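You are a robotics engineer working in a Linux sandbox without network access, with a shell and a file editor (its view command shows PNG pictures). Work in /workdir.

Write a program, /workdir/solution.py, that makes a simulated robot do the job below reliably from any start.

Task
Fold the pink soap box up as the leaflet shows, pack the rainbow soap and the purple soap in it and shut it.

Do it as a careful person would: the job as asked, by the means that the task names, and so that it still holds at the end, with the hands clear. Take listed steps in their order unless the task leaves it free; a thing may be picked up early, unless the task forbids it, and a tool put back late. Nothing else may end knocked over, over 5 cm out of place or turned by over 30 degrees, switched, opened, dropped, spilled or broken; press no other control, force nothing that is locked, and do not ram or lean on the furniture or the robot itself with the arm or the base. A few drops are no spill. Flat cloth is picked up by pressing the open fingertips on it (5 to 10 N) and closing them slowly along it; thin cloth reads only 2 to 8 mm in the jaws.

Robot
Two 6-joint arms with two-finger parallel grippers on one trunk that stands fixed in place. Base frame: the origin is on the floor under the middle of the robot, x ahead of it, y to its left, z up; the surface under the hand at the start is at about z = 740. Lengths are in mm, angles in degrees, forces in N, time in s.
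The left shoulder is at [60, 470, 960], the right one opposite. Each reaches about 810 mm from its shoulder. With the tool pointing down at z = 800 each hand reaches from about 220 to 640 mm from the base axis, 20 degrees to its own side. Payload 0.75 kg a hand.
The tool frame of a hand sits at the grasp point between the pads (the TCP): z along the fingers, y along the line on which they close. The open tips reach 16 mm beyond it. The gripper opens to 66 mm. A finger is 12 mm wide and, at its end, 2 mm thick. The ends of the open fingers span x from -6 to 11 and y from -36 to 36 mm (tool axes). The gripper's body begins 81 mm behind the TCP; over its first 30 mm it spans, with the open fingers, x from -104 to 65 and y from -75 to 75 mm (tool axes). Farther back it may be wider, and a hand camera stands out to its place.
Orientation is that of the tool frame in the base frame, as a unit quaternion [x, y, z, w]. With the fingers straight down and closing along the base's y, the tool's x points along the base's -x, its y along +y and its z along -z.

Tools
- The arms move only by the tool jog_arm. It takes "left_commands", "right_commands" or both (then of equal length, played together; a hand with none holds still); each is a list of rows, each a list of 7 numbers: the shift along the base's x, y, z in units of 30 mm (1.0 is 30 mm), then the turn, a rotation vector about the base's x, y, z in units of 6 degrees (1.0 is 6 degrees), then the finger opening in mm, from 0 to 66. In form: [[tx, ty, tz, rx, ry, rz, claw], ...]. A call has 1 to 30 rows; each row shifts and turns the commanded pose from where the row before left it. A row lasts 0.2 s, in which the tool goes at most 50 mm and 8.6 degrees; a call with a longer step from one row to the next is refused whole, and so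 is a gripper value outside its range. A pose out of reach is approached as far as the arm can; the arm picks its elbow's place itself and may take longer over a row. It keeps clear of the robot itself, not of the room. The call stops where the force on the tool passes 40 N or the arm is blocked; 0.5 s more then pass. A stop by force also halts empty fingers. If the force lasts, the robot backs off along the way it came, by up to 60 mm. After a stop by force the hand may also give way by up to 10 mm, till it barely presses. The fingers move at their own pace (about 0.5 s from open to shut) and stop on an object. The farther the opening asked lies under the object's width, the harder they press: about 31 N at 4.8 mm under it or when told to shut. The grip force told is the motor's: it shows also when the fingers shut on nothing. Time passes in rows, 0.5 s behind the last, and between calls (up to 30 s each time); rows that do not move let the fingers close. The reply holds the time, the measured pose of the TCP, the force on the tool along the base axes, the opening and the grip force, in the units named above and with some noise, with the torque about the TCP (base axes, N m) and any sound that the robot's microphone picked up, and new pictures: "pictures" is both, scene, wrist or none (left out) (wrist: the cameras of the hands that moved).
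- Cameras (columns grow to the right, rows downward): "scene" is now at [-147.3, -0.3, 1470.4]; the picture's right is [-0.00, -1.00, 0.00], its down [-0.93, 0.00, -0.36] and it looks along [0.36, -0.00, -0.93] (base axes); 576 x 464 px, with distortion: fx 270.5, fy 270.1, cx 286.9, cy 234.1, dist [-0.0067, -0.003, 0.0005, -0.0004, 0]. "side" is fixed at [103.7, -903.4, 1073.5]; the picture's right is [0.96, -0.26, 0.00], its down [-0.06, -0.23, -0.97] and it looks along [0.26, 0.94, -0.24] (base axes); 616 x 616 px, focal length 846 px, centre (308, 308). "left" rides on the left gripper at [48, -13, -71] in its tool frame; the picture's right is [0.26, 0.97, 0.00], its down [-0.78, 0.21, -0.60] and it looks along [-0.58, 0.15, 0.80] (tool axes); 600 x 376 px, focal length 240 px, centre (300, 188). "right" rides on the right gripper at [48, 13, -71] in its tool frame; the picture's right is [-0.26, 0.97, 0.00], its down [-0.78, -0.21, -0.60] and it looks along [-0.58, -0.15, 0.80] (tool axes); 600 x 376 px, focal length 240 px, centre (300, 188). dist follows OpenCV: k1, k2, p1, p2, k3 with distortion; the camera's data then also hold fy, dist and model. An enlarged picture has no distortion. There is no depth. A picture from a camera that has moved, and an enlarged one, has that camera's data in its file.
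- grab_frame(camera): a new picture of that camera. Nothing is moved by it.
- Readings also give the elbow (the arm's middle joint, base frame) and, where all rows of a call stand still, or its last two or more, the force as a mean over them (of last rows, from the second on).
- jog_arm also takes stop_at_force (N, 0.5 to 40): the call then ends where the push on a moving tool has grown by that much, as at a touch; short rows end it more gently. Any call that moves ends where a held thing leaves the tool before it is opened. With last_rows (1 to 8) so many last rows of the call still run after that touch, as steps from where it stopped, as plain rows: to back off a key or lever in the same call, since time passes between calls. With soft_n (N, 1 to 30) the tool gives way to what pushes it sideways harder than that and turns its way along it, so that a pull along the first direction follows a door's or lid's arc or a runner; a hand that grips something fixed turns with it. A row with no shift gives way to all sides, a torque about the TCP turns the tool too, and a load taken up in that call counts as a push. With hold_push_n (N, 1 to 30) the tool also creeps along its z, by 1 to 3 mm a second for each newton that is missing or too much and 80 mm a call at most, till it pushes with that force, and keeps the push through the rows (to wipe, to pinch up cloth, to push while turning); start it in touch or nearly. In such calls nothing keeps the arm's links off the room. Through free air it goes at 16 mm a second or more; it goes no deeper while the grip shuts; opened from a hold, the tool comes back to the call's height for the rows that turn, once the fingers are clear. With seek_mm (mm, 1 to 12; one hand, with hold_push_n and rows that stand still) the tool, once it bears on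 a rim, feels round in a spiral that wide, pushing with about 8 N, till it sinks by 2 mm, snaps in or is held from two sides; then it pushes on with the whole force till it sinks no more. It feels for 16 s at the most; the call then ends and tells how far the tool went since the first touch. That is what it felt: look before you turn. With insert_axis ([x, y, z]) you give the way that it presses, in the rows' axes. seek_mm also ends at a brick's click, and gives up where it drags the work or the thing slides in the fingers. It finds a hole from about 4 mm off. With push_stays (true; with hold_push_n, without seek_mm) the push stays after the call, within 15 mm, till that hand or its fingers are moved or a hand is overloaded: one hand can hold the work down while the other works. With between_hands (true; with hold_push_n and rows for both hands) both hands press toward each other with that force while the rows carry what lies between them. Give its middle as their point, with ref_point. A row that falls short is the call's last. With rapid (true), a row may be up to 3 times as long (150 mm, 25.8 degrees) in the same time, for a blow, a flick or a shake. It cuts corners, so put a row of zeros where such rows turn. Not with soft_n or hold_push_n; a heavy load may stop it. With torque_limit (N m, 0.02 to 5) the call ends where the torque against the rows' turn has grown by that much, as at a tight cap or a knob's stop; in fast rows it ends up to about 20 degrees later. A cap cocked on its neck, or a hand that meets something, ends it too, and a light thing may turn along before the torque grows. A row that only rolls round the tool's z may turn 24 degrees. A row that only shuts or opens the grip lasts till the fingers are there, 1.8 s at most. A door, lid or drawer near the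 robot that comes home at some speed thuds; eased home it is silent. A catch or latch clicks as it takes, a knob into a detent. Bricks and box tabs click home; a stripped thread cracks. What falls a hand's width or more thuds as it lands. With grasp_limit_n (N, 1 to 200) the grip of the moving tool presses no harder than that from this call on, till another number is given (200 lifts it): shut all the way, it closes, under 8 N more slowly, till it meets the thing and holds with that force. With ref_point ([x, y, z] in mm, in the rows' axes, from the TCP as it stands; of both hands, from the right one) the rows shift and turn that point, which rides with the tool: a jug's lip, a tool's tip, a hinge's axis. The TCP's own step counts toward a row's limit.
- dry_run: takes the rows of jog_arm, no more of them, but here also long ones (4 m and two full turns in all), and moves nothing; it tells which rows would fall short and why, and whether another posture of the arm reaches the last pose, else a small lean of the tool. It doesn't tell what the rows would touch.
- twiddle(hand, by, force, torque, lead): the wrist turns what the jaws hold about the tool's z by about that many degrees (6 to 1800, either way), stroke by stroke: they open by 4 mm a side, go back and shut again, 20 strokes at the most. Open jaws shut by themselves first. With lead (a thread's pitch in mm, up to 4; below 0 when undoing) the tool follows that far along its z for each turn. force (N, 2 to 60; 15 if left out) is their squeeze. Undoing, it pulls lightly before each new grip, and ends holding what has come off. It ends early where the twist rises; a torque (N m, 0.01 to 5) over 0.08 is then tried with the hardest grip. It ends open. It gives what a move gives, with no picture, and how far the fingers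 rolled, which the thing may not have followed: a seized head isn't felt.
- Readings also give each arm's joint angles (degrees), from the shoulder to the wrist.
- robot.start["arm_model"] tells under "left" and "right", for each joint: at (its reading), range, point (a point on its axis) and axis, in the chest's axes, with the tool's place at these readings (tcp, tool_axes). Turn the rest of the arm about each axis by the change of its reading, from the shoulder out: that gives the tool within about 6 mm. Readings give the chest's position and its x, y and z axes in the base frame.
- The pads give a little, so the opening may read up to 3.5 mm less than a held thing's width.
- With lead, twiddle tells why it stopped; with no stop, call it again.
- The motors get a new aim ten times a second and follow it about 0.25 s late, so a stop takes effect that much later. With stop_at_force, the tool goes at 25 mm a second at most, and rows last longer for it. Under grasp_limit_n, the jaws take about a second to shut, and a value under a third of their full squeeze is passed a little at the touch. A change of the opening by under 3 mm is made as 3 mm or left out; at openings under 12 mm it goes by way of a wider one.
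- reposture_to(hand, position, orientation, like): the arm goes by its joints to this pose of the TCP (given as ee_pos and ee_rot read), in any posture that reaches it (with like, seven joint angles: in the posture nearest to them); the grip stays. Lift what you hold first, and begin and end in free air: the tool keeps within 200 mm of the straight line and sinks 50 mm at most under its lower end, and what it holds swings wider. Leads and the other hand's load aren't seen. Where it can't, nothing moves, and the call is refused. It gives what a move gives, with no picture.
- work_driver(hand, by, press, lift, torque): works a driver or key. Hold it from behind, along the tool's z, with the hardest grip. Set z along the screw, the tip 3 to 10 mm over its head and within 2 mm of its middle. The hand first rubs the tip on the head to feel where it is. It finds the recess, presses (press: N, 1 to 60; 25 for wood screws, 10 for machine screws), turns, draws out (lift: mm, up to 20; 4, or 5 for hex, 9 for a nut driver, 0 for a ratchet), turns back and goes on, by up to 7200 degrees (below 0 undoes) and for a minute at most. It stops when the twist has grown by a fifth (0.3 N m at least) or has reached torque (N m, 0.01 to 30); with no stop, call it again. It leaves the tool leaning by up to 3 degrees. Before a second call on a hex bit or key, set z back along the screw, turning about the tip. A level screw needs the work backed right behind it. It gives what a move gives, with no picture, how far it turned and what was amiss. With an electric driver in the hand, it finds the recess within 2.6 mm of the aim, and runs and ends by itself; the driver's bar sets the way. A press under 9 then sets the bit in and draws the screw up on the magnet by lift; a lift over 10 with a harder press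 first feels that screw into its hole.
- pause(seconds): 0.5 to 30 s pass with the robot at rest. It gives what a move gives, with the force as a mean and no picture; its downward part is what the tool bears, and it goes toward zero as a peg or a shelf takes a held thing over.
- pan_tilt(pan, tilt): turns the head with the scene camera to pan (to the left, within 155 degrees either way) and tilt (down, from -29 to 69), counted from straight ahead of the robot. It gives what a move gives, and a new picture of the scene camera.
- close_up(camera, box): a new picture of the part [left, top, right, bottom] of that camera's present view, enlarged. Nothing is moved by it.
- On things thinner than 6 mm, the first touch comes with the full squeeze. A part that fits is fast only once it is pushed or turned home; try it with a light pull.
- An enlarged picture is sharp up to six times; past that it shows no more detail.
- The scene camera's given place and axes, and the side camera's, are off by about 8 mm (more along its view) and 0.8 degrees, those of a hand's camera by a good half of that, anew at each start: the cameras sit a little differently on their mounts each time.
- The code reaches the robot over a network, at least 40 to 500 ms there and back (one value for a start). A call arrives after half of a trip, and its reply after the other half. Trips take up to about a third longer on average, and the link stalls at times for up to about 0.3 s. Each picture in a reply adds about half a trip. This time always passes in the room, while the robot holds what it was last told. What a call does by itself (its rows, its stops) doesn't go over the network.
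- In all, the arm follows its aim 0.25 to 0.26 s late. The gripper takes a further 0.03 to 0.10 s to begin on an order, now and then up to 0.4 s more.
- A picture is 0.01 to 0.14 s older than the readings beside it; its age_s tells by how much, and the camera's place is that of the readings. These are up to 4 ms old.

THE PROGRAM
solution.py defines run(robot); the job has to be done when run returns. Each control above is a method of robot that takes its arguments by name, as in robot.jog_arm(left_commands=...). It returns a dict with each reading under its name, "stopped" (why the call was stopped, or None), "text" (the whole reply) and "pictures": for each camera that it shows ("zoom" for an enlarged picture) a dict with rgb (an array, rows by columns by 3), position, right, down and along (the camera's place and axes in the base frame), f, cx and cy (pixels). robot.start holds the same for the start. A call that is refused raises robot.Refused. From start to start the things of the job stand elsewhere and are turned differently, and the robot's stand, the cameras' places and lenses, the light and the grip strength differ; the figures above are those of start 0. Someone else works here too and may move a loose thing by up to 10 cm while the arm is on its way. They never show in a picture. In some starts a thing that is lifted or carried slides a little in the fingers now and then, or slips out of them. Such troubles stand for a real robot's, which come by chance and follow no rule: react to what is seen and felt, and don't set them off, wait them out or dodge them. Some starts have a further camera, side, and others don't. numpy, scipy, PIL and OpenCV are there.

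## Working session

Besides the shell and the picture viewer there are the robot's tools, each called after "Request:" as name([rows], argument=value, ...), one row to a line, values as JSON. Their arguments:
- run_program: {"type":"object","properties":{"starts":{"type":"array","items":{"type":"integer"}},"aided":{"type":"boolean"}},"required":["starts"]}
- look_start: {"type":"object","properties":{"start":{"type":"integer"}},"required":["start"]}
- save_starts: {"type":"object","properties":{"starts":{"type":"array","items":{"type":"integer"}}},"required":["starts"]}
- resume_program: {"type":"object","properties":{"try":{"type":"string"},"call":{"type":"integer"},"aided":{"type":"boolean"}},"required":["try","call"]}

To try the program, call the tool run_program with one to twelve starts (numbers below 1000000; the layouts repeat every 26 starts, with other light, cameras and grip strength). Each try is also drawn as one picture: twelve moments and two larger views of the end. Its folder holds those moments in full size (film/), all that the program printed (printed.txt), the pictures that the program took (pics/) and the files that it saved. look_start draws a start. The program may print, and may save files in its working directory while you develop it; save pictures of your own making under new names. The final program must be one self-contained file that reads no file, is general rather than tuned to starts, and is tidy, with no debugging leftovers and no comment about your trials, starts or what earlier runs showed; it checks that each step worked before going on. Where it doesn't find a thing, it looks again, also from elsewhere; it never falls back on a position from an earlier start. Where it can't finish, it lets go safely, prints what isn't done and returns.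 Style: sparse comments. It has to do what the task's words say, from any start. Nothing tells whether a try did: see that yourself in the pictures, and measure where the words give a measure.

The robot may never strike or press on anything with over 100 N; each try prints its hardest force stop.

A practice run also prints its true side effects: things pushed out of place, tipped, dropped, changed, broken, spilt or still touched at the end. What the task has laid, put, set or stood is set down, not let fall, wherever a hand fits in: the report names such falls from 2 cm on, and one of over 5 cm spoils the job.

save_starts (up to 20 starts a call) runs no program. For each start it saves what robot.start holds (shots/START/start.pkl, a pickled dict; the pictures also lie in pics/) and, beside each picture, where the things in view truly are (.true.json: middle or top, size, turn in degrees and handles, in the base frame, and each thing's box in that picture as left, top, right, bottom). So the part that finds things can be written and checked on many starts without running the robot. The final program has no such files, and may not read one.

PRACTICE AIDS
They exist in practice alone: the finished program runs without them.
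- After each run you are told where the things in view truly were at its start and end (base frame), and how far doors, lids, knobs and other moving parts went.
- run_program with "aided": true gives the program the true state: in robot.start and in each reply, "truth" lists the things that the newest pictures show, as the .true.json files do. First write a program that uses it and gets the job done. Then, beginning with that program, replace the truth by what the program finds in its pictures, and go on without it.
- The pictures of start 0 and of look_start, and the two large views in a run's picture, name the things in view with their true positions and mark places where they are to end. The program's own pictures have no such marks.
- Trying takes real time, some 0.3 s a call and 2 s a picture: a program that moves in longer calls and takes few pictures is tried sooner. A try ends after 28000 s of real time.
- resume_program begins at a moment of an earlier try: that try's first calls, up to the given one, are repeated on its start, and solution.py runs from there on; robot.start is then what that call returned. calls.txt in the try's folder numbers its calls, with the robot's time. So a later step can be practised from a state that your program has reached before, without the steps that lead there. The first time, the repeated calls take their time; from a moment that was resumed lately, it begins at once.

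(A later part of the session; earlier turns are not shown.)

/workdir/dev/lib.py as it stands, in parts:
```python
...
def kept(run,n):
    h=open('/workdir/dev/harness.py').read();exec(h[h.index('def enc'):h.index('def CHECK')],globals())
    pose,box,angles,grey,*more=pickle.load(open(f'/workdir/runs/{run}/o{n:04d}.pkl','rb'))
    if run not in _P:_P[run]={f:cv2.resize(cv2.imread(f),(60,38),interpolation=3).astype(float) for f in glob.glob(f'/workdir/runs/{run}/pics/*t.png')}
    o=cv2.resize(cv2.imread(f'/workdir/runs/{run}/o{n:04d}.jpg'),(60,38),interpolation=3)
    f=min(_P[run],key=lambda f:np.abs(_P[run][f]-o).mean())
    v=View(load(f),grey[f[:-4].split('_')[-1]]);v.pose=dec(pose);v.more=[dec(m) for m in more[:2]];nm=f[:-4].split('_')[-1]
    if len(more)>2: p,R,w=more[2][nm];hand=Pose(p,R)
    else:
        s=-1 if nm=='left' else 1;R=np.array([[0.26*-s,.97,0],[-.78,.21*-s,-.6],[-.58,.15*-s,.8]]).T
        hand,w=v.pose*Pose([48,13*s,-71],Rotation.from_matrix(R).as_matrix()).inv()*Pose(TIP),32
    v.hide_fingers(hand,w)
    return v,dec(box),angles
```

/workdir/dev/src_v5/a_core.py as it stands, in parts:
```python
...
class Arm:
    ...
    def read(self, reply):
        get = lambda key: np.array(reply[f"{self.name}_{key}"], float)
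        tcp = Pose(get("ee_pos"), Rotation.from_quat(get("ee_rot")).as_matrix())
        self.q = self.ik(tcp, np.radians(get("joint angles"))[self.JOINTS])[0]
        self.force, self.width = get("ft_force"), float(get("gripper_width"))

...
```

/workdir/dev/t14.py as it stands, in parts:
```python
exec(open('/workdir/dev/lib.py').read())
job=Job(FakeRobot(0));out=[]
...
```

```bash
cd /workdir && for s in 7 25 16 12 18 13 5 0; do echo "--- $s"; awk '/do lid flap/{f=1} /== lid_flap/{f=0} f' runs/085_start$s/log.txt | grep "pried\|lever\|locate" | sed 's/.*|  *\({[^}]*}\).*/\1/' | grep '^{' | tr '\n' ' ' | cut -c1-420; echo; done; ls runs/085_start5 | head -80 | tr '\n' ' '; ls runs/085_start5/pics | tail -40 | tr '\n' ' '
```

```text
--- 7
{LF:3.1 BW:22.4 LID:26.4} {LF:1.3 LID:7.7 BW:5.6} {LF:3.5 LID:15.4} {LF:49.7 LID:13.5 BW:0.20} {LF:80.4 LID:-0.10} {LF:100} {LF:102} {LF:60.8 BW:6.8 LID:7.8} 

--- 25
{LF:2.9 BW:11.9 LID:36.7} {LF:1.1 LID:12.0 BW:0.30} {LID:18.7} {LF:54.6 LID:8.5} {LF:78.4 LID:-0.10} {LF:96.1} {LF:98.5} {BW:1.7 LF:58.2 LID:10.4} 

--- 16
{LF:3.2 BW:19.2 LID:31.0} {LF:1.2 LID:9.5 BW:4.2} {LF:4.4 LID:18.7} {LF:54.4 LID:12.0 BW:0.20} {LF:84.3 LID:0.20} {LF:103} {LF:105} {LF:62.3 BW:6.4 LID:9.1} 

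--- 12
{LF:2.9 BW:15.7 LID:33.4} {LF:1.1 LID:10.9 BW:1.7} {LF:5.4 LID:20.6 BW:0.20} {LF:58.4 LID:10.0} {LF:83.1 LID:-0.10} {LF:102} {LF:104} {LF:61.0 BW:3.9 LID:9.6} 

--- 18
{LF:2.9 BW:13.3 LID:38.4} {LF:1.2 LID:14.0 BW:0.30} {LID:22.8} {LF:60.7 LID:7.5} {LF:82.1 LID:-0.10} {LF:103} {LF:104} {BW:1.7 LF:61.0 LID:10.4} 

--- 13
{LF:2.9 BW:11.2 LID:37.4} {LF:1.1 LID:12.2 BW:0.30 RS:89.0} {LID:21.0} {LF:57.1 LID:8.8} {LF:80.2 LID:-0.10} {LF:99.2} {LF:102} {BW:1.7 LF:59.7 LID:10.8} 

--- 5
{LF:3.2 BW:21.8 LID:27.4} {LF:1.1 LID:8.0 BW:5.3} {LF:5.2 LID:17.2 BW:4.3} {LF:51.7 LID:14.0 BW:0.20} {LF:88.2 LID:-0.10} {LF:104} {LF:106} {LF:62.7 BW:6.9 LID:8.3} 

--- 0
{LF:2.8 BW:17.0 LID:32.8} {LF:1.2 LID:10.1 BW:2.8} {LF:3.3 LID:20.0 BW:1.4} {LF:62.3 LID:10.0 BW:0.20} {LF:88.1 LID:-0.10} {LF:106} {LF:107} {LF:63.2 BW:5.1 LID:9.5} 

calls.txt ck_curled.pkl ck_front_wall.pkl ck_left_lid_wing.pkl ck_left_side.pkl ck_lid_flap.pkl ck_packed.pkl ck_ready.pkl ck_right_lid_wing.pkl ck_right_side.pkl film film.png log.txt o0040.jpg o0040.pkl o0042.jpg o0042.pkl o0047.jpg o0047.pkl o0065.jpg o0065.pkl o0072.jpg o0072.pkl o0075.jpg o0075.pkl o0089.jpg o0089.pkl o0100.jpg o0100.pkl o0105.jpg o0105.pkl o0108.jpg o0108.pkl o0110.jpg o0110.pkl o0116.jpg o0116.pkl o0132.jpg o0132.pkl o0139.jpg o0139.pkl o0146.jpg o0146.pkl o0154.jpg o0154.pkl o0165.jpg o0165.pkl o0169.jpg o0169.pkl o0171.jpg o0171.pkl o0173.jpg o0173.pkl o0178.jpg o0178.pkl o0217.jpg o0217.pkl o0236.jpg o0236.pkl o0246.jpg o0246.pkl o0305.jpg o0305.pkl o0310.jpg o0310.pkl o0314.jpg o0314.pkl o0316.jpg o0316.pkl o0318.jpg o0318.pkl o0319.jpg o0319.pkl o0324.jpg o0324.pkl o0341.jpg o0341.pkl o0348.jpg o0348.pkl o0354.jpg 719_right.json 719_right.png 723_right.json 723_right.png 725_right.json 725_right.png 728_right.json 728_right.png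 733_right.json 733_right.png 735_right.json 735_right.png 740_right.json 740_right.png 745_right.json 745_right.png 748_left.json 748_left.png 753_left.json 753_left.png 758_left.json 758_left.png 763_right.json 763_right.png 764_right.json 764_right.png 766_left.json 766_left.png 767_right.json 767_right.png 769_right.json 769_right.png 772_left.json 772_left.png 773_right.json 773_right.png 777_left.json 777_left.png 782_left.json 782_left.png 
```

```bash
cd /workdir && ls runs/085_start5/pics | awk -F_ '$1>478 && $1<505' | grep png | tr '\n' ' '; ls runs/085_start0/pics | awk -F_ '$1>620 && $1<645' | grep png | tr '\n' ' '; sed -n 480,500p runs/085_start5/calls.txt | cut -c1-200; ls runs/085_start5/film; cat dev/mont.py; cat dev/shut_ok.py | head -80
```

```text
479_left.png 481_left.png 484_left.png 486_left.png 489_left.png 494_left.png 498_left.png 502_right.png 504_right.png 628_left.png 632_left.png 634_left.png 636_left.png 638_left.png 640_left.png 642_left.png 480 919.8 s jog_arm
481 919.9 s grab_frame
482 924.8 s jog_arm
483 925.8 s jog_arm
484 925.9 s grab_frame
485 927.3 s jog_arm
486 929.5 s jog_arm
487 929.5 s grab_frame
488 931.9 s jog_arm
489 934.0 s jog_arm
490 941.1 s jog_arm
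491 944.5 s jog_arm
492 944.5 s grab_frame
493 947.5 s jog_arm
494 952.2 s jog_arm
495 953.5 s jog_arm
496 956.5 s jog_arm
497 956.6 s grab_frame
498 957.8 s jog_arm
499 959.7 s jog_arm
500 960.9 s jog_arm
00_0s.png
01_59s.png
02_103s.png
03_170s.png
04_255s.png
05_409s.png
06_568s.png
07_827s.png
08_971s.png
09_1109s.png
10_1232s.png
11_1460s.png
import sys,cv2,numpy as np
def mont(files,cols,scale=1.0,labels=None):
    ims=[cv2.imread(f) if isinstance(f,str) else f for f in files]
    ims=[cv2.resize(i,None,fx=scale,fy=scale,interpolation=cv2.INTER_AREA if scale<1 else cv2.INTER_CUBIC) for i in ims]
    h=max(i.shape[0] for i in ims);w=max(i.shape[1] for i in ims)
    rows=(len(ims)+cols-1)//cols
    o=np.zeros((rows*h,cols*w,3),np.uint8)
    for k,i in enumerate(ims):
        r,c=divmod(k,cols); o[r*h:r*h+i.shape[0],c*w:c*w+i.shape[1]]=i
        l=labels[k] if labels else (files[k].split('/')[-1][:-4] if isinstance(files[k],str) else str(k))
        cv2.putText(o,l,(c*w+3,r*h+14),0,0.45,(0,255,255),1)
    return o
if __name__=='__main__':
    cv2.imwrite(sys.argv[1],mont(sys.argv[4:],int(sys.argv[2]),float(sys.argv[3])))
def truthbox(job,cam):
    TRUTH('',cam);b=PX.truth['pink soap box'];job.box=flat_pose(b['centre'][0]+2.5,b['centre'][1]-(2 if cam=='left' else 4),b['yaw'])
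def heard():return [l for l in PX.last['text'].split('\n') if 'heard' in l]
def lidpose(job,b,l,d,lean):
    c=Crease(job.box,'back wall',0,lean,180,0);a=b+l
    e,n=vec(cosd(a),sind(a)),vec(sind(a),-cosd(a))
    E=vec(0,1.45)+36.1*vec(cosd(b),sind(b))+94*e+1.45*n
    x=vec(cosd(lean),-sind(lean));f=vec(sind(lean-22),cosd(lean-22))
    p=E-d*f+5*x if f@n<0 else E-d*e+5*x*np.sign(x@n)
    return c.pose(*p),c.vector(*-n)
def lpush(job,S,F=3,H=0,verbose=True):
    rig=job.rig;L,R=rig.arms;back=job.box.R[:,1]
    for s0,s1 in zip(S,S[1:]):
        rows=[]
        for t in(.33,.66,1):
            p,n=lidpose(job,*(np.array(s0)+t*np.subtract(s1,s0)));rows+=L.rows([p],6,load=F*n-back*(3 if s1[0]<35 else H))
        rig.send({L:rows})
        if verbose:state(job,s1)
    return p
def state(job,tag):
    L,R=job.rig.arms;B=job.box
    LOG(tag,'L',B.R.T@(L.pose.p-L.target.p),B.R.T@L.force,'R',B.inv()(R.pose.p),B.R.T@R.force,heard());TRUTH('','side')
RROLL=90
def rpose(job,y,z,lean):return Pose(job.box((0,y-2,z)),aim(job.box.yaw+90,lean,RROLL))
def raise3(job):
    rig=job.rig;L,R=rig.arms;c=Crease(job.box,'back wall',0,36,180,0)
    rig.travel(L,c.pose(165,70),c.pose(158,14),claw=40);rig.move(L,c.pose(145,5),c.pose(131,5),speed=4,load=c.vector(-1,0));TRUTH('in','side')
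    lpush(job,[(4,5,10,36),(14,10,12,38),(30,14,15,38),(50,16,22,40),(70,16,28,40),(88,18,32,40),(88,28,34,40)],verbose=False);TRUTH('up','side')
    rig.send({R:R.stay(3,load=np.zeros(3))+R.rows([R.target.shifted(0,0,8),Pose(job.box((0,-60,55)),R.target.R)],8)})
    rig.move(R,rpose(job,-70,50,28),rpose(job,-66,25,28),speed=10,free=True,claw=0);rig.move(R,rpose(job,-53,25,28),speed=4);state(job,'stop')
    lpush(job,[(88,28,34,40),(88,45,36,42),(86,60,38,45),(84,73,40,45)],F=6)
    CHECK('stop',job)
def tuck(job):
    rig=job.rig;L,R=rig.arms;back=job.box.R[:,1]
    ZOOM('side',job.box((0,0,40)),110)
    rig.move(R,rpose(job,-60,28,26),rpose(job,-60,44,22),speed=5);state(job,'raised')
    for y,z,F,D in((-52,44,2,0),(-47,41,7,3),(-42,39,10,4),(-39,38,10,4)):
        rows=R.rows([rpose(job,y,z,22)],3,load=F*back-D*UP)
        rig.send({R:rows,L:L.stay(len(rows),load=-(2+.5*F)*back-(6+.3*F)*UP)});state(job,y)
    ZOOM('side',job.box((0,0,40)),110);CHECK('pushed',job)
    lpush(job,[(84,73,40,45),(84,78,40,45),(85,82,40,45),(86,85,40,45)],F=14,H=3)
    ZOOM('side',job.box((0,0,40)),110)
    rig.send({R:R.rows([rpose(job,-46,44,24),rpose(job,-60,50,26),rpose(job,-62,25,28),rpose(job,-53,25,28)],5,load=np.zeros(3)),L:L.stay(3,load=-12*UP)});state(job,'R off')
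    p=lpush(job,[(86,85,40,45),(89,93,40,45)],F=16)
    CHECK('down',job);PX.pause(seconds=5)
    rig.move(R,rpose(job,-90,40,28),rpose(job,-120,100,28))
    for z in(10,90):
        rig.move(L,p.shifted(0,0,z),load=np.zeros(3),speed=6);state(job,z)
    PX.pause(seconds=20);TRUTH('later','side');LOG({short(n):x['now'] for n,x in PX.truth.items() if 'now' in x})
    ZOOM('side',job.box((0,30,50)),150)
def where(job,tag,cam='right'):
    TRUTH(tag,cam);b=PX.truth['pink soap box'];B=flat_pose(*b['centre'][:2],b['yaw'])
    LOG([(n,B.inv()(x['centre']),x['yaw']-b['yaw']) for n,x in PX.truth.items() if n in('rainbow soap','purple soap')])
def soaps(job):
    rig=job.rig;L,R=rig.arms
    rig.travel(L,rest_pose(L));TRUTH('','side');T=dict(PX.truth)
    for name,x in(('rainbow soap',-35),('purple soap',35)):
        t=T[name];soap=Pose((t['centre'][0]+0.5,t['centre'][1]-2,770),turn(UP,t['yaw']+180))
        grip=Pose((0,0,-12),aim(0,18))
        a=soap*grip
        rig.travel(R,a.shifted(0,0,70),a.shifted(0,0,25),claw=66)
        rig.send({R:R.rows([a],5)+R.stay(4,claw=0)},grasp_limit_n=200)
        rig.move(R,a.shifted(0,0,60),speed=15);TRUTH('lifted','right');LOG(R.pose.inv()(PX.truth[name]['centre']))
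        b=job.box*Pose((x,3,CARD+24),turn(UP,90))*grip
        rig.move(R,*R.route(b.shifted(0,0,60)),speed=25);where(job,'above');LOG(R.pose.inv()(PX.truth[name]['centre']),R.pose.p-R.target.p)
        rig.move(R,b.shifted(0,0,10),b.shifted(0,0,0),speed=6);where(job,'down');LOG(R.pose.p-R.target.p,R.force)
        rig.send({R:R.stay(2,claw=57)+R.rows([b.shifted(0,0,60)],10)});where(job,'off')
def experiment(job):
    rig=job.rig;L,R=rig.arms
    job.carry(L,'left side',flat_pose(345,55,-25));truthbox(job,'left');rig.move(L,L.target.shifted(60,130,20));truthbox(job,'right')
    soaps(job);truthbox(job,'left')
    pose=Pose(job.box((0,-8,CARD+24+2.5)),aim(job.box.yaw+90,32,180))
    rig.travel(R,pose.shifted(0,0,60),pose.shifted(0,0,15),claw=60);rig.send({R:R.rows([pose],4)+R.stay(4,load=-18*UP)})
    CHECK('ready',job);where(job,'held')
    raise3(job);tuck(job)
```

```bash
cd /workdir && cat runs/085_start5/pics/498_left.json | head -c 700; echo; python3 - <<'E'
import sys
sys.path.insert(0,'dev')
exec(open('dev/lib.py').read())
import os
def find(run,n):
    o=cv2.resize(cv2.imread(f'/workdir/runs/{run}/o{n:04d}.jpg'),(60,38),interpolation=3).astype(float)
    P={f:cv2.resize(cv2.imread(f),(60,38),interpolation=3).astype(float) for f in glob.glob(f'/workdir/runs/{run}/pics/*t.png')}
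    return min(P,key=lambda f:np.abs(P[f]-o).mean())
for run,n in (('085_start5',487),('085_start0',630),('085_start12',496),('085_start7',504)):
    f=find(run,n);fs=sorted(glob.glob(f'/workdir/runs/{run}/pics/*.png'),key=lambda f:int(os.path.basename(f).split('_')[0]))
    i=fs.index(f);print(run,[os.path.basename(x) for x in fs[i-1:i+9]])
E
```

```text
{"position": [439.9, 142.5, 886.8], "right": [0.9703, 0.2036, -0.1306], "down": [0.2119, -0.455, 0.8649], "along": [0.1167, -0.8669, -0.4846], "f": 240.3, "cx": 300.0, "cy": 188.0, "age_s": 0.026}
085_start5 ['533_right.png', '536_left.png', '541_left.png', '546_left.png', '551_right.png', '552_right.png', '554_left.png', '555_right.png', '557_right.png', '561_left.png']
085_start0 ['678_right.png', '681_left.png', '686_left.png', '691_left.png', '696_right.png', '697_right.png', '699_left.png', '703_right.png', '705_right.png', '708_left.png']
085_start12 ['542_right.png', '545_left.png', '550_left.png', '556_left.png', '561_right.png', '562_right.png', '564_left.png', '565_right.png', '567_left.png', '569_right.png']
085_start7 ['555_right.png', '558_left.png', '564_left.png', '569_left.png', '574_right.png', '575_right.png', '577_left.png', '578_right.png', '580_right.png', '583_left.png']
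```

```bash
cd /workdir && python3 dev/mont.py dev/m.png 4 0.75 runs/085_start5/pics/{533_right,536_left,541_left,546_left}.png runs/085_start0/pics/{678_right,681_left,686_left,691_left}.png runs/085_start12/pics/{545_left,550_left,556_left,561_right}.png runs/085_start7/pics/{558_left,564_left,569_left,574_right}.png
```

```text
(no output)
```

View /workdir/dev/m.png

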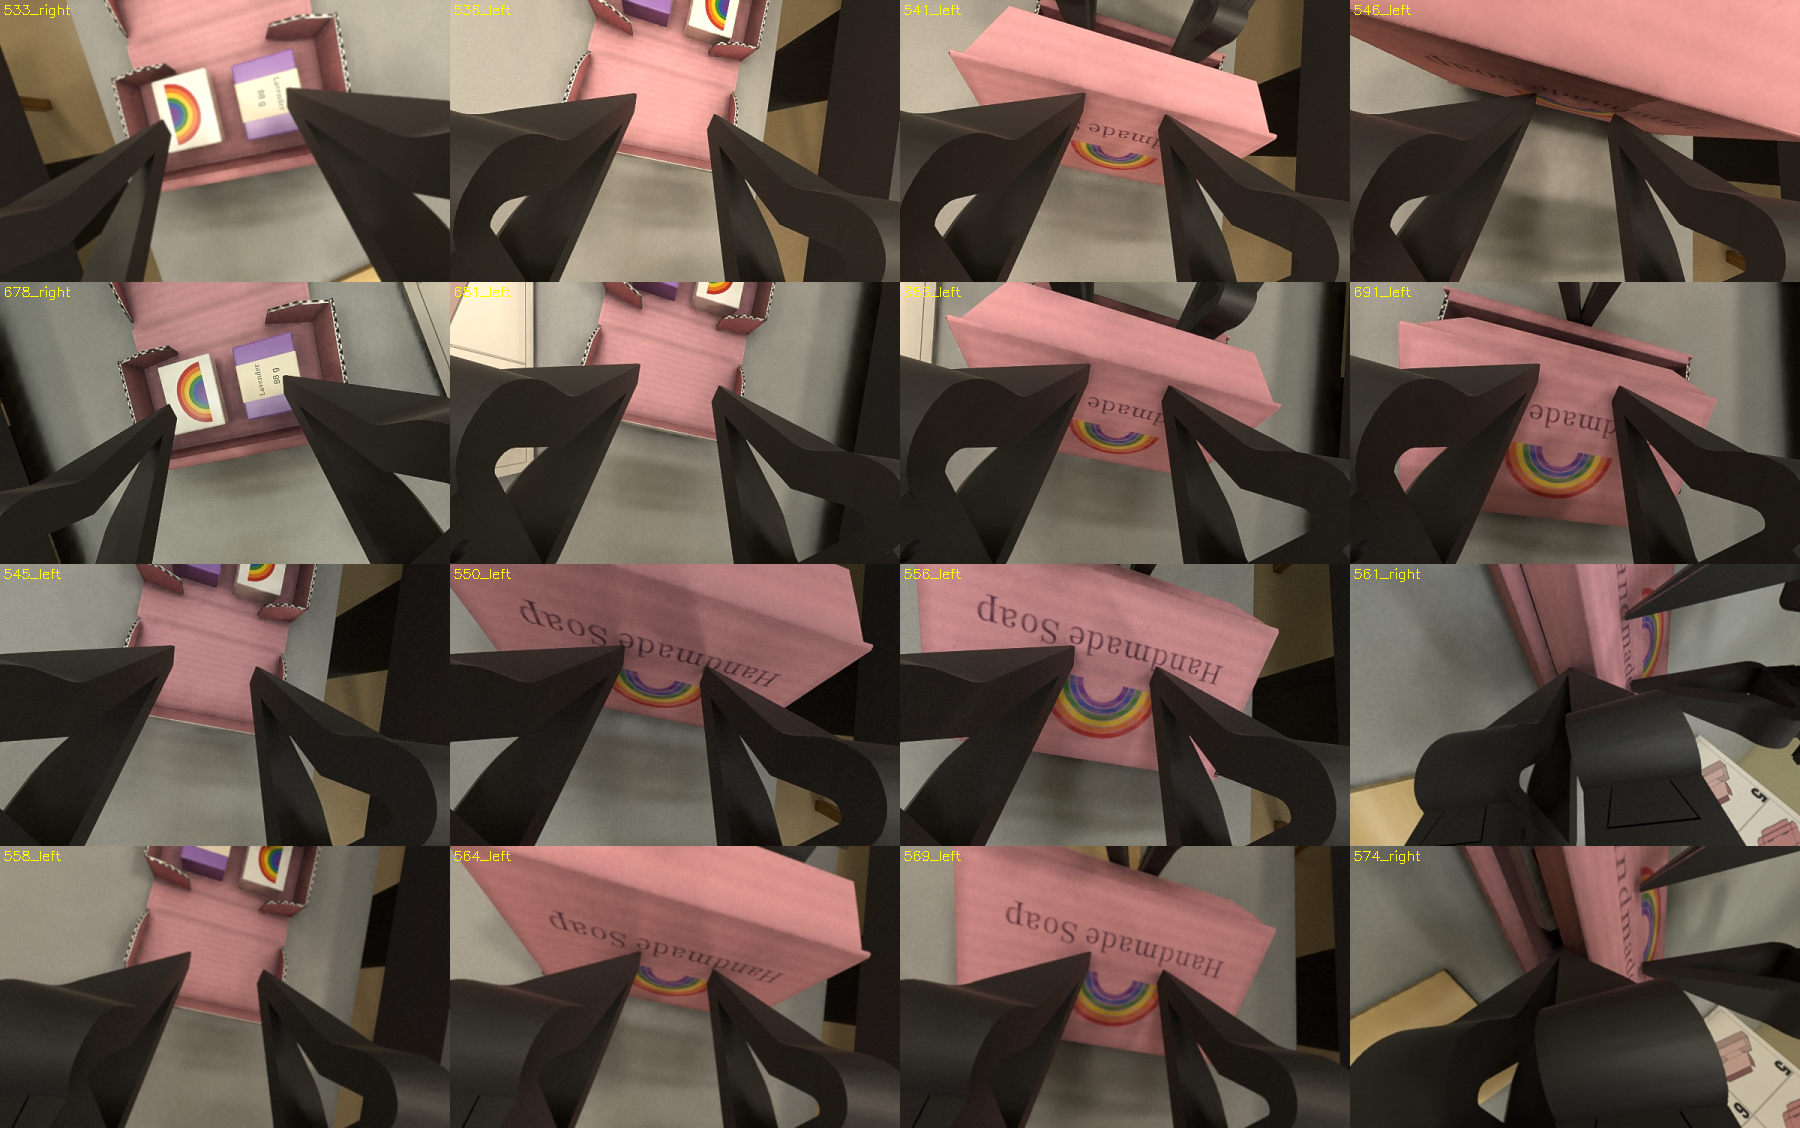

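```bash
cd /workdir && python3 - <<'E'
import pickle,zlib
for s in (7,25,16,12,18,13,5,0):
    ck=pickle.loads(zlib.decompress(open(f'runs/085_start{s}/ck_packed.pkl','rb').read()))
    seen=ck[-1]
    print(s,ck[0],{''.join(w[0] for w in k.split()).upper():round(v,1) for k,v in seen.items() if isinstance(k,str) and k!='t'})
E
grep "TROUBLE\|STOP\|REACH\|LAG\|^#.* do \|==" runs/085_start0/log.txt | cut -c1-170 | head -50
```

```text
7 498 {'RS': 89.0, 'RFE': 89.3, 'RBE': 85.3, 'LS': 89.0, 'LBE': 84.8, 'LFE': 89.3, 'WT': 82.2, 'IW': 96.6, 'FW': 89.9, 'BW': 6.8, 'RLW': 98.2, 'LLW': 100.0, 'LF': 60.8, 'L': 7.8}
25 490 {'RS': 87.7, 'RFE': 89.3, 'RBE': 84.7, 'LS': 88.1, 'LBE': 84.7, 'LFE': 89.3, 'IW': 96.3, 'WT': 82.9, 'FW': 89.9, 'BW': 0.2, 'RLW': 99.6, 'LLW': 101.4, 'LF': 58.2, 'L': 10.4}
16 571 {'RS': 88.2, 'RFE': 89.2, 'RBE': 83.9, 'LS': 88.2, 'LBE': 85.7, 'LFE': 89.2, 'IW': 96.5, 'WT': 81.9, 'FW': 89.2, 'BW': 6.4, 'LLW': 100.5, 'RLW': 97.6, 'LF': 62.3, 'L': 9.1}
12 629 {'LS': 88.0, 'LBE': 85.9, 'LFE': 89.4, 'RS': 88.2, 'RFE': 89.4, 'RBE': 85.7, 'IW': 90.7, 'WT': 88.2, 'FW': 89.2, 'RLW': 100.0, 'LLW': 100.7, 'LF': 26.4, 'BW': 40.2, 'L': 39.9}
18 645 {'LS': 88.5, 'LFE': 89.4, 'LBE': 86.2, 'RS': 89.0, 'RFE': 89.4, 'RBE': 85.1, 'IW': 86.6, 'WT': 92.3, 'FW': 89.8, 'LLW': 103.4, 'RLW': 103.3, 'LF': 62.8, 'BW': 22.8, 'L': 59.2}
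13 663 {'LS': 92.2, 'LBE': 85.1, 'LFE': 89.9, 'RS': 89.2, 'RFE': 89.4, 'RBE': 85.6, 'IW': 86.7, 'WT': 92.8, 'FW': 89.2, 'LLW': 103.4, 'RLW': 103.4, 'LF': 63.4, 'BW': 16.5, 'L': 57.5}
5 688 {'RS': 92.3, 'RFE': 89.4, 'RBE': 87.3, 'LS': 91.9, 'LBE': 87.0, 'LFE': 89.4, 'IW': 94.4, 'WT': 84.4, 'FW': 89.2, 'BW': 33.3, 'L': 62.6, 'RLW': 103.4, 'LLW': 103.5, 'LF': 62.9}
0 805 {'RS': 89.5, 'RBE': 84.1, 'RFE': 90.0, 'LS': 92.2, 'LBE': 87.3, 'LFE': 89.4, 'IW': 89.0, 'WT': 89.2, 'FW': 89.1, 'RLW': 103.5, 'LLW': 103.5, 'LF': 63.4, 'BW': 29.9, 'L': 68.6}
#38 == ready t 75.5 real 106
#60 do right side [295.1 -11.8 -57. ] 0.59 right [[90 [-38.0 24.0 -60.0 36.0 0.60]] [-1 [-28.0 0.0 -60.0 36.0 0.60]] [1 [-38.0 24.0 -60.0 36.0 0.60]]]
#123 == right_side t 277 real 412
#130 do left side [ 296.7  102.9 -118.1] 1.1 left [[-90 [38.0 24.0 -150 29.0 0.50]] [-1 [18.0 -24.0 -150 29.0 0.50]] [1 [18.0 -24.0 -150 29.0 0.50]]]
#187 == left_side t 433 real 594
#194 do front wall [339.4 138.7 162.1] 0.18 left [[-90 [0.0 40.0 -60.0 36.0 0.60]] [-90 [0.0 68.0 -60.0 36.0 0.60]]]
#272 == curled t 562 real 759
#297 STOP stopped in row 2 (left hand): the held thing left the tool; the commanded pose is now the  True
#301 STOP stopped in row 2 (left hand): the held thing left the tool; the commanded pose is now the  True
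#306 STOP stopped in row 2 (left hand): the held thing left the tool; the commanded pose is now the  True
#311 STOP stopped in row 2 (left hand): the held thing left the tool; the commanded pose is now the  True
#325 == curled t 616 real 839
#406 TROUBLE the tabs didn't click |  {IW:90.3 FW:89.1}
#413 do front wall [341.8 140.8 161.3] 0.18 left [[-90 [0.0 40.0 -60.0 36.0 0.60]] [-90 [0.0 68.0 -60.0 36.0 0.60]]]
#430 == front_wall t 754 real 1063
#440 do right lid wing [438.7  62.6  72.3] 0.23 left [[-90 [-40.0 135 30.0 36.0 0.60]]]
#477 == right_lid_wing t 850 real 1180
#486 do left lid wing [ 322.7  261.1 -168.8] 0.39 left [[-90 [40.0 168 -90.0 36.0 -0.60]]]
#547 == left_lid_wing t 970 real 1316
#555 do lid flap [397.8  26.1  -1.4] 0.11 left [[-90 [0.0 25.0 90.0 29.0 0.50]]]
#598 == lid_flap t 1062 real 1427
#598 do soaps and lid [403.6  15.7  -1.9] 0.24 right [[[27 180 90] None] [90 None] [0 None]]
#624 == packed t 1115 real 1484
#661 TROUBLE the lid doesn't go down |  {LID:71.1 FW:89.1 LLW:102 RLW:102 BW:31.7 LBE:86.9 RBE:86.9} at [407. -22.  -3.   0.]
#669 LAG left [ 2.9 -1.1  9.4]
#673 TROUBLE the box isn't where it was expected | 
#679 do soaps and lid [357.7 -38.1   2.3] 0.28 right [[[14 180 90] None] [90 None] [0 None]]
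#706 == packed t 1280 real 1701
#741 TROUBLE the lid doesn't go down |  {LF:63.4 LID:68.6 IW:89.0 LLW:104 RLW:104 BW:38.6 LBE:87.3 RBE:87.3} at [365. -74.   2.   0.]
#754 do soaps and lid [381.3 -20.4   2.7] 0.22 right [[[14 180 90] None] [90 None] [0 None]]
#758 TROUBLE the purple soap isn't where it was seen | 
#764 do soaps and lid [379.3 -27.6   1.9] 0.24 right [[[14 180 90] None] [90 None] [0 None]]
#791 == packed t 1468 real 1955
#798 TROUBLE the box isn't where it was expected | 
#805 do soaps and lid [383.3 -23.6   2. ] 0.23 right [[[14 180 90] None] [90 None] [0 None]]
#805 == packed t 1500 real 1997
#842 TROUBLE the lid doesn't go down |  {LF:63.4 LID:69.0 RLW:104 LLW:104 BW:45.0 RBE:87.6 LBE:87.6 RS:92.2} at [388. -50.   1.   0.]
```

```bash
cd /workdir && python3 - <<'E'
import pickle,zlib
for s in (7,25,16,12,18,13,5,0):
    ck=pickle.loads(zlib.decompress(open(f'runs/085_start{s}/ck_lid_flap.pkl','rb').read()))
    seen=ck[-1]
    print(s,ck[0],{''.join(w[0] for w in k.split()).upper():round(v,1) for k,v in seen.items() if isinstance(k,str) and k!='t'})
E
awk '/== curled/{f=1} /== front_wall/{f=0} f' runs/085_start0/log.txt | cut -c1-170 | grep -v "press "
```

```text
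7 464 {'RS': 89.0, 'RFE': 89.3, 'RBE': 85.3, 'LS': 89.0, 'LBE': 84.8, 'LFE': 89.3, 'WT': 82.2, 'IW': 96.6, 'FW': 89.9, 'BW': 6.8, 'RLW': 98.2, 'LLW': 100.0, 'LF': 60.8, 'L': 7.8}
25 464 {'RS': 87.7, 'RFE': 89.3, 'RBE': 84.7, 'LS': 88.1, 'LBE': 84.7, 'LFE': 89.3, 'IW': 96.3, 'WT': 82.9, 'FW': 89.9, 'BW': 1.7, 'RLW': 99.6, 'LLW': 101.4, 'LF': 58.2, 'L': 10.4}
16 534 {'RS': 88.2, 'RFE': 89.2, 'RBE': 83.9, 'LS': 88.2, 'LBE': 85.7, 'LFE': 89.2, 'IW': 96.5, 'WT': 81.9, 'FW': 89.2, 'BW': 6.4, 'LLW': 100.5, 'RLW': 97.6, 'LF': 62.3, 'L': 9.1}
12 464 {'LS': 88.0, 'LBE': 85.9, 'LFE': 89.4, 'RS': 88.2, 'RFE': 89.4, 'RBE': 85.6, 'IW': 97.2, 'WT': 81.4, 'FW': 89.2, 'RLW': 100.9, 'LLW': 100.7, 'LF': 61.0, 'BW': 3.9, 'L': 9.6}
18 463 {'LS': 87.5, 'LFE': 89.4, 'LBE': 84.5, 'RS': 87.5, 'RFE': 89.4, 'RBE': 85.0, 'IW': 95.7, 'WT': 83.4, 'FW': 89.8, 'LLW': 100.3, 'RLW': 98.1, 'LF': 61.0, 'BW': 1.7, 'L': 10.4}
13 480 {'LS': 89.8, 'LBE': 84.8, 'LFE': 88.7, 'RS': 89.0, 'RFE': 89.4, 'RBE': 85.6, 'IW': 97.0, 'WT': 81.7, 'FW': 89.4, 'LLW': 100.4, 'RLW': 100.1, 'LF': 59.7, 'BW': 1.7, 'L': 10.8}
5 444 {'RS': 87.3, 'RFE': 89.4, 'RBE': 75.4, 'LS': 87.3, 'LBE': 85.9, 'LFE': 89.4, 'IW': 96.5, 'WT': 82.5, 'FW': 89.2, 'BW': 6.9, 'L': 8.3, 'RLW': 97.6, 'LLW': 100.4, 'LF': 62.7}
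0 598 {'RS': 89.2, 'RBE': 77.4, 'RFE': 90.0, 'LS': 88.0, 'LBE': 83.8, 'LFE': 89.4, 'IW': 90.3, 'WT': 89.2, 'FW': 89.1, 'RLW': 100.4, 'LLW': 100.6, 'LF': 63.2, 'BW': 5.1, 'L': 9.5}
#272 == curled t 562 real 759
#279 [[62 31] [34 51]] 0.52 -1.2 -1.5 [1.1 0] | 
#281 [[42 30] [14 51]] -0.88 0.58 0.80 [1.7 0] |  {WT:64.2 FW:58.1}
#283 [[28 30] [0 51]] 1.2 -0.56 0.80 [2.9 0] |  {WT:72.8 FW:68.8}
#285 [[17 30] [-11 51]] -0.15 0.14 0.80 [3.5 0] |  {FW:78.8 LFE:87.7 RFE:87.0 LS:80.0}
#287 [[7 28] [-20 49]] 1.1 1.1 1.6 [2.9 0] |  {WT:71.6 IW:3.0 FW:84.7 LFE:95.9 RFE:93.6}
#291 [[4 26] [-24 44]] -1.3 1.2 0.51 [6.6 2] |  {WT:75.4 IW:7.1 FW:90.5 LFE:104 RFE:103 LS:84.3 RS:84.3}
#295 [[3 23] [-24 37]] 0.81 -2.8 -1.2 [5.3 2] |  {WT:97.2 IW:9.8 LFE:94.7 RFE:94.9 LS:91.2 RS:91.6}
#297 STOP stopped in row 2 (left hand): the held thing left the tool; the commanded pose is now the  True
#299 [[3 20] [-23 30]] 0.50 0.80 1.2 [0.18 1] |  {WT:98.9 IW:14.2 LFE:91.9 RFE:92.0}
#301 STOP stopped in row 2 (left hand): the held thing left the tool; the commanded pose is now the  True
#304 [[2 17] [-21 23]] 2.2 2.3 -0.97 [7.3 2] |  {IW:37.2 LFE:90.0 RFE:90.0} at [350. 140. 160.   0.]
#306 STOP stopped in row 2 (left hand): the held thing left the tool; the commanded pose is now the  True
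#309 [[2 12] [-20 16]] 2.2 0.38 0.74 [2.2 2] |  {IW:49.5}
#311 STOP stopped in row 2 (left hand): the held thing left the tool; the commanded pose is now the  True
#314 [[2 9] [-19 11]] 3.9 2.9 -1.6 [8.1 2] |  {IW:57.1 FW:88.2}
#316 rock -9 0 4.1 23.4 0 |  {WT:97.6}
#318 rock -7 0 4.8 8.7 0 |  {FW:89.9 IW:108 WT:71.8 RS:89.2 LS:89.1}
#320 rock -5 15 3.7 13.0 0 |  {IW:107}
#322 TEXT [heard: click, click]
#322 rock -4 0 4.1 9.6 2 |  {IW:97.8 WT:81.3 LFE:91.0 LS:88.0}
#325 locate left [[59 1.00] [45 1.00]] [-1.4 -5.1] {front wall:76.2 wall top:62.3 inner wall:101}  |  {LFE:89.4} err [-9.2 -6.5  0.5]
#325 == curled t 616 real 839
#328 [[62 31] [34 51]] -1.9 -0.09 -0.91 [3.6 1] | 
#332 [[42 30] [14 51]] -1.6 -0.26 -1.5 [0.53 2] |  at [348. 141. 161.   0.]
#336 [[28 30] [0 51]] -1.9 -1.3 -1.5 [4.5 2] | 
#340 [[17 30] [-11 51]] 1.3 1.6 -1.5 [2.1 2] | 
#344 [[7 28] [-20 49]] 2.0 0.42 0.29 [4.6 2] |  {LFE:91.1}
#348 [[4 26] [-24 44]] 3.7 -0.55 1.7 [14.6 2] |  {RFE:90.9}
#352 [[3 23] [-24 37]] 5.0 0.20 1.5 [19.5 2] | 
#356 [[3 20] [-23 30]] 3.8 0.15 2.5 [14.0 2] | 
#360 [[2 17] [-21 23]] 4.8 0.97 1.9 [17.7 2] |  at [348. 139. 161.   0.]
#364 [[2 12] [-20 16]] 4.6 1.1 2.8 [17.2 2] | 
#368 [[2 9] [-19 11]] 4.7 0.01 2.6 [14.7 2] |  {RFE:90.0}
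#370 rock -9 0 4.0 24.6 0 |  {IW:96.8 LFE:89.4}
#372 rock -7 0 4.7 8.2 0 |  {IW:98.2 WT:82.6}
#374 rock -5 15 3.9 13.0 0 |  {IW:96.9}
#376 rock -4 0 3.9 9.8 0 |  {IW:94.7 WT:84.2 LFE:91.1}
#378 rock -5 15 4.1 12.9 0 |  {LFE:89.4}
#380 rock -4 -6 4.5 8.8 0 |  {WT:87.0}
#382 rock -9 0 4.7 23.1 0 |  {IW:92.2}
#384 rock -7 0 4.8 8.2 0 |  {IW:93.9}
#386 rock -5 15 4.3 12.7 0 |  {FW:89.0 IW:92.8 WT:86.1}
#388 rock -4 0 4.2 9.8 0 |  {IW:90.9 FW:90.7 WT:88.1 LFE:91.1}
#390 rock -5 15 3.8 12.7 0 |  {FW:89.0 LFE:89.4}
#392 rock -4 -6 4.4 8.8 0 |  {IW:92.1 FW:90.7}
#394 rock -9 0 4.8 23.5 0 |  {IW:90.4 FW:89.1}
#396 rock -7 0 4.7 8.2 0 |  {IW:91.7 FW:90.1 WT:89.2}
#398 rock -5 15 3.9 12.7 0 |  {FW:89.0 IW:90.5}
#400 rock -4 0 3.8 9.8 0 |  {IW:89.6 FW:90.7 LFE:91.1}
#402 rock -5 15 3.9 12.7 0 |  {FW:89.0 LFE:89.4}
#404 rock -4 -6 4.7 8.8 0 |  {IW:91.4 FW:90.7}
#406 TROUBLE the tabs didn't click |  {IW:90.3 FW:89.1}
#413 find_box 1.1 [339 138 162]
#413 find_box 1.1 [339 138 162]
#413 find_box 1.2 [342 141 162]
#413 states [[14540 89.7] [14528 89.8 53.8] [14533 89.6 74.5 100]]
#413 soap rainbow soap 13 [ 346.2 -256.2  767. ] -169
#413 soap purple soap 8 [ 356.3 -349.7  767. ] 4.0
#413 survey err [-6.2  1.8  0.3]
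#413 plan front wall here 0.18 there [340.  160.  161.3] 0.18 0.13
#413 do front wall [341.8 140.8 161.3] 0.18 left [[-90 [0.0 40.0 -60.0 36.0 0.60]] [-90 [0.0 68.0 -60.0 36.0 0.60]]]
#415 locate left [[0 0.50] [0 0.50]] [0. 0.] {front wall:89.7}  |  err [-6.2  1.8  0.3]
#417 locate left [[65 1.00] [66 1.00]] [-1.2 -3.3] {front wall:90.7}  |  err [-7.4 -1.5  1.1]
#420 locate right [[72 0.96] [84 1.00]] [-0.3  4.5] {}  |  err [-7.7  3.   1.1]
#425 locate left [[0 0.0] [0 0.0]] [0. 0.] {}  |  err [-7.4 -2.5  1.1]
#427 locate left [[38 0.99] [39 0.99]] [0.2 0.9] {}  |  err [-7.2 -1.6  1.1]
```

```bash
cd /workdir && for s in 5 0; do echo "--- $s"; grep "RBE\|^#[0-9]* ear\|== " runs/085_start$s/log.txt | awk '/== lid_flap/{exit} {print}' | cut -c1-170; done
```

```text
--- 5
#38 == ready t 75.3 real 108
#69 over [-1.9  2.2] |  {RS:138 RFE:-8.6 RBE:-8.6} at [376. 114.  33.   0.]
#72 locate left [[77 1.00] [78 1.00]] [ 0.7 -2.7] {right side:80.6}  |  {RS:81.1 RFE:-0.50 RBE:-0.50} err [1.5 1.7 0.4]
#76 ear 2.0
#90 ear 2.0
#92 turned 2.1 |  {RBE:143 RS:82.8} at [374. 113.  33.   0.]
#97 == right_side t 216 real 341
#100 locate left [[89 0.99] [91 0.99]] [-1.2 -0.5] {}  |  {RS:81.3 RBE:84.5} err [1.3 2.  1. ]
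#116 locate left [[100 1.00] [100 1.00]] [-3.1 -5.5] {}  |  {RBE:76.4 RS:91.7} err [1.1 1.9 0.4] at [ 358.   92. -118.    0.]
#146 locate left [[107 1.00] [108 1.00]] [ 0.7 -1.4] {}  |  {RS:81.3 RBE:75.4} err [0.4 2.1 0.5]
#147 ear 2.0
#155 ear 2.0
#162 == left_side t 378 real 539
#246 == curled t 502 real 695
#307 == front_wall t 570 real 805
#350 == right_lid_wing t 657 real 916
#395 == left_lid_wing t 754 real 1041
--- 0
#38 == ready t 75.5 real 106
#93 over [ 3.1 -0.6] |  {RS:141 RBE:-13.6 RFE:-13.6}
#96 locate right [[104 1.00] [102 1.00]] [ 0.6 -0.7] {right side:81.5}  |  {RS:82.6 RBE:-0.90 RFE:-0.80} err [-5.6  4.   0.5]
#103 ear 2.0
#116 ear 2.0
#118 turned 2.2 |  {RBE:142 RS:79.3}
#123 == right_side t 277 real 412
#126 locate right [[180 1.00] [178 1.00]] [-0.2 -1.4] {}  |  {RS:81.0 RBE:83.7} err [-4.8  3.9  1.1]
#140 locate left [[95 1.00] [97 1.00]] [-2.2 -4.2] {}  |  {RBE:78.6 RS:91.6} err [-6.2  1.8  1.3] at [ 303.   94. -120.    0.]
#161 over [ 3.  -0.2] |  {LS:140 RBE:77.4 LBE:-11.2 LFE:-11.2} at [ 302.   92. -120.    0.]
#172 ear 2.0
#180 ear 2.0
#187 == left_side t 433 real 594
#272 == curled t 562 real 759
#325 == curled t 616 real 839
#430 == front_wall t 754 real 1063
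#477 == right_lid_wing t 850 real 1180
#547 == left_lid_wing t 970 real 1316
```

```bash
cd /workdir && for s in 5 0; do echo "--- $s"; awk '/== right_side/{f=1} /== left_side/{f=0} f' runs/085_start$s/log.txt | head -16| cut -c1-190; done; for s in 7 25 16 12 18 13 6 22; do echo "--- $s"; grep "slide \[\(left\|right\)" runs/085_start$s/log.txt | head -3 | cut -c1-150; done
```

```text
--- 5
#97 == right_side t 216 real 341
#97 plan left side here inf there [ 360.   100.  -116.4] 0.71 0.24
#97 slide [left right side -1 0] [[375 115 33.6] [360 100 -116]] 17
#100 locate left [[89 0.99] [91 0.99]] [-1.2 -0.5] {}  |  {RS:81.3 RBE:84.5} err [1.3 2.  1. ]
#101 carry 2.0
#105 locate left [[107 1.00] [105 1.00]] [1.1 2.3] {}  |  {RS:80.0} err [0.1 5.3 0.8] at [ 361.   97. -117.    0.]
#105 plan left side here 0.71 there [ 380.   120.  -146.2] 0.69 0.15
#105 do left side [ 361.1  102.3 -116.2] 0.71 left [[-90 [38.0 24.0 -150 29.0 0.50]] [-1 [18.0 -24.0 -150 29.0 0.50]] [1 [18.0 -24.0 -150 29.0 0.50]]]
#108 locate left [[111 1.00] [113 1.00]] [ 1.1 -2.9] {}  |  err [1.2 2.3 0.2]
#110 locate right [[127 0.99] [126 0.98]] [-1.5  1.2] {}  |  err [-0.3  3.5  0.5]
#112 press right [  0.   0. -14.] [ 3.4  3.  14.5]
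#113 press right [  0.    0.  -24.2] [ 2.8  4.3 24.7]
#114 press right [  0.   0. -28.] [ 1.6  4.2 27.2]
#116 locate left [[100 1.00] [100 1.00]] [-3.1 -5.5] {}  |  {RBE:76.4 RS:91.7} err [1.1 1.9 0.4] at [ 358.   92. -118.    0.]
#118 table [ 5.6 -0.2] [-1.5  2.9 16.5]
#120 press right [  2.4   4.6 -30.2] [-4.4 -5.6 29.1]
--- 0
#123 == right_side t 277 real 412
#123 plan left side here inf there [ 300.   100.  -118.6] 1.0 0.20
#123 slide [right right side 1 25] [[294 -9.7 -58.6] [300 100 -119]] 8
#126 locate right [[180 1.00] [178 1.00]] [-0.2 -1.4] {}  |  {RS:81.0 RBE:83.7} err [-4.8  3.9  1.1]
#127 carry 2.0
#130 locate right [[161 1.00] [162 1.00]] [-3.3  2.9] {}  |  err [-8.3  4.9  0.9] at [ 305.   98. -119.    0.]
#130 plan left side here 1.1 there [ 320.    80.  -128.1] 1.0 0.14
#130 do left side [ 296.7  102.9 -118.1] 1.1 left [[-90 [38.0 24.0 -150 29.0 0.50]] [-1 [18.0 -24.0 -150 29.0 0.50]] [1 [18.0 -24.0 -150 29.0 0.50]]]
#133 locate left [[100 0.99] [99 1.00]] [ 2.4 -2.9] {}  |  err [-5.9  1.9  0.7]
#135 locate right [[100 1.00] [101 1.00]] [0.8 2.5] {}  |  err [-5.1  4.5  1. ]
#137 press right [  0.   0. -14.] [ 1.8  3.6 16.3]
#138 press right [  0.    0.  -23.2] [ 5.2  7.8 19.8]
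#139 press right [  0.    0.  -29.1] [ 3.2  6.6 28.8]
#140 locate left [[95 1.00] [97 1.00]] [-2.2 -4.2] {}  |  {RBE:78.6 RS:91.6} err [-6.2  1.8  1.3] at [ 303.   94. -120.    0.]
#142 table [4.5 1.5] [-5.9  5.1 16.5]
#144 press right [  2.5   4.6 -29.1] [ 0.9 -0.6 28.9]
--- 7
#120 slide [left right side 1 25] [[349 151 25.7] [360 160 -134]] 18
#184 slide [left left side -1 0] [[356 161 -133] [320 160 157]] 9
#324 slide [left left side 1 -25] [[319 162 155] [440 80.0 65.3]] 11
--- 25
#125 slide [left right side 1 0] [[359 154 26.6] [380 140 -143]] 19
#189 slide [left left side -1 0] [[377 140 -143] [340 160 157]] 8
#329 slide [left left side 1 -25] [[341 162 156] [460 80.0 66.3]] 11
--- 16
#116 slide [left right side 1 0] [[350 173 24.8] [380 120 -115]] 17
#184 slide [left left side -1 25] [[373 119 -114] [360 160 116]] 19
#395 slide [left left side -1 25] [[360 152 116] [340 280 -164]] 11
--- 12
#125 slide [left left side 1 0] [[355 161 -160] [380 140 40.3]] 18
#191 slide [left left side 1 0] [[380 136 41.3] [340 160 161]] 14
#327 slide [left left side 1 -25] [[342 154 161] [460 80.0 71.2]] 11
--- 18
#122 slide [left left side 1 0] [[301 195 -148] [360 160 41.9]] 19
#185 slide [left left side 1 0] [[361 157 42.2] [340 200 142]] 12
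#321 slide [left left side -1 25] [[339 204 143] [340 280 -167]] 7
--- 13
#135 slide [left left side -1 0] [[295 192 -140] [360 100 59.7]] 18
#205 slide [left left side 1 0] [[358 100 59.0] [340 200 149]] 11
#341 slide [left left side -1 25] [[337 199 149] [300 300 -161]] 7
--- 6
#125 slide [left right side -1 0] [[330 199 28.0] [320 200 -112]] 16
#187 slide [left left side -1 25] [[323 193 -112] [320 180 128]] 16
--- 22
#152 slide [left right side -1 0] [[361 153 27.2] [320 140 -113]] 16
#218 slide [left left side -1 0] [[318 133 -112] [340 180 158]] 11
```

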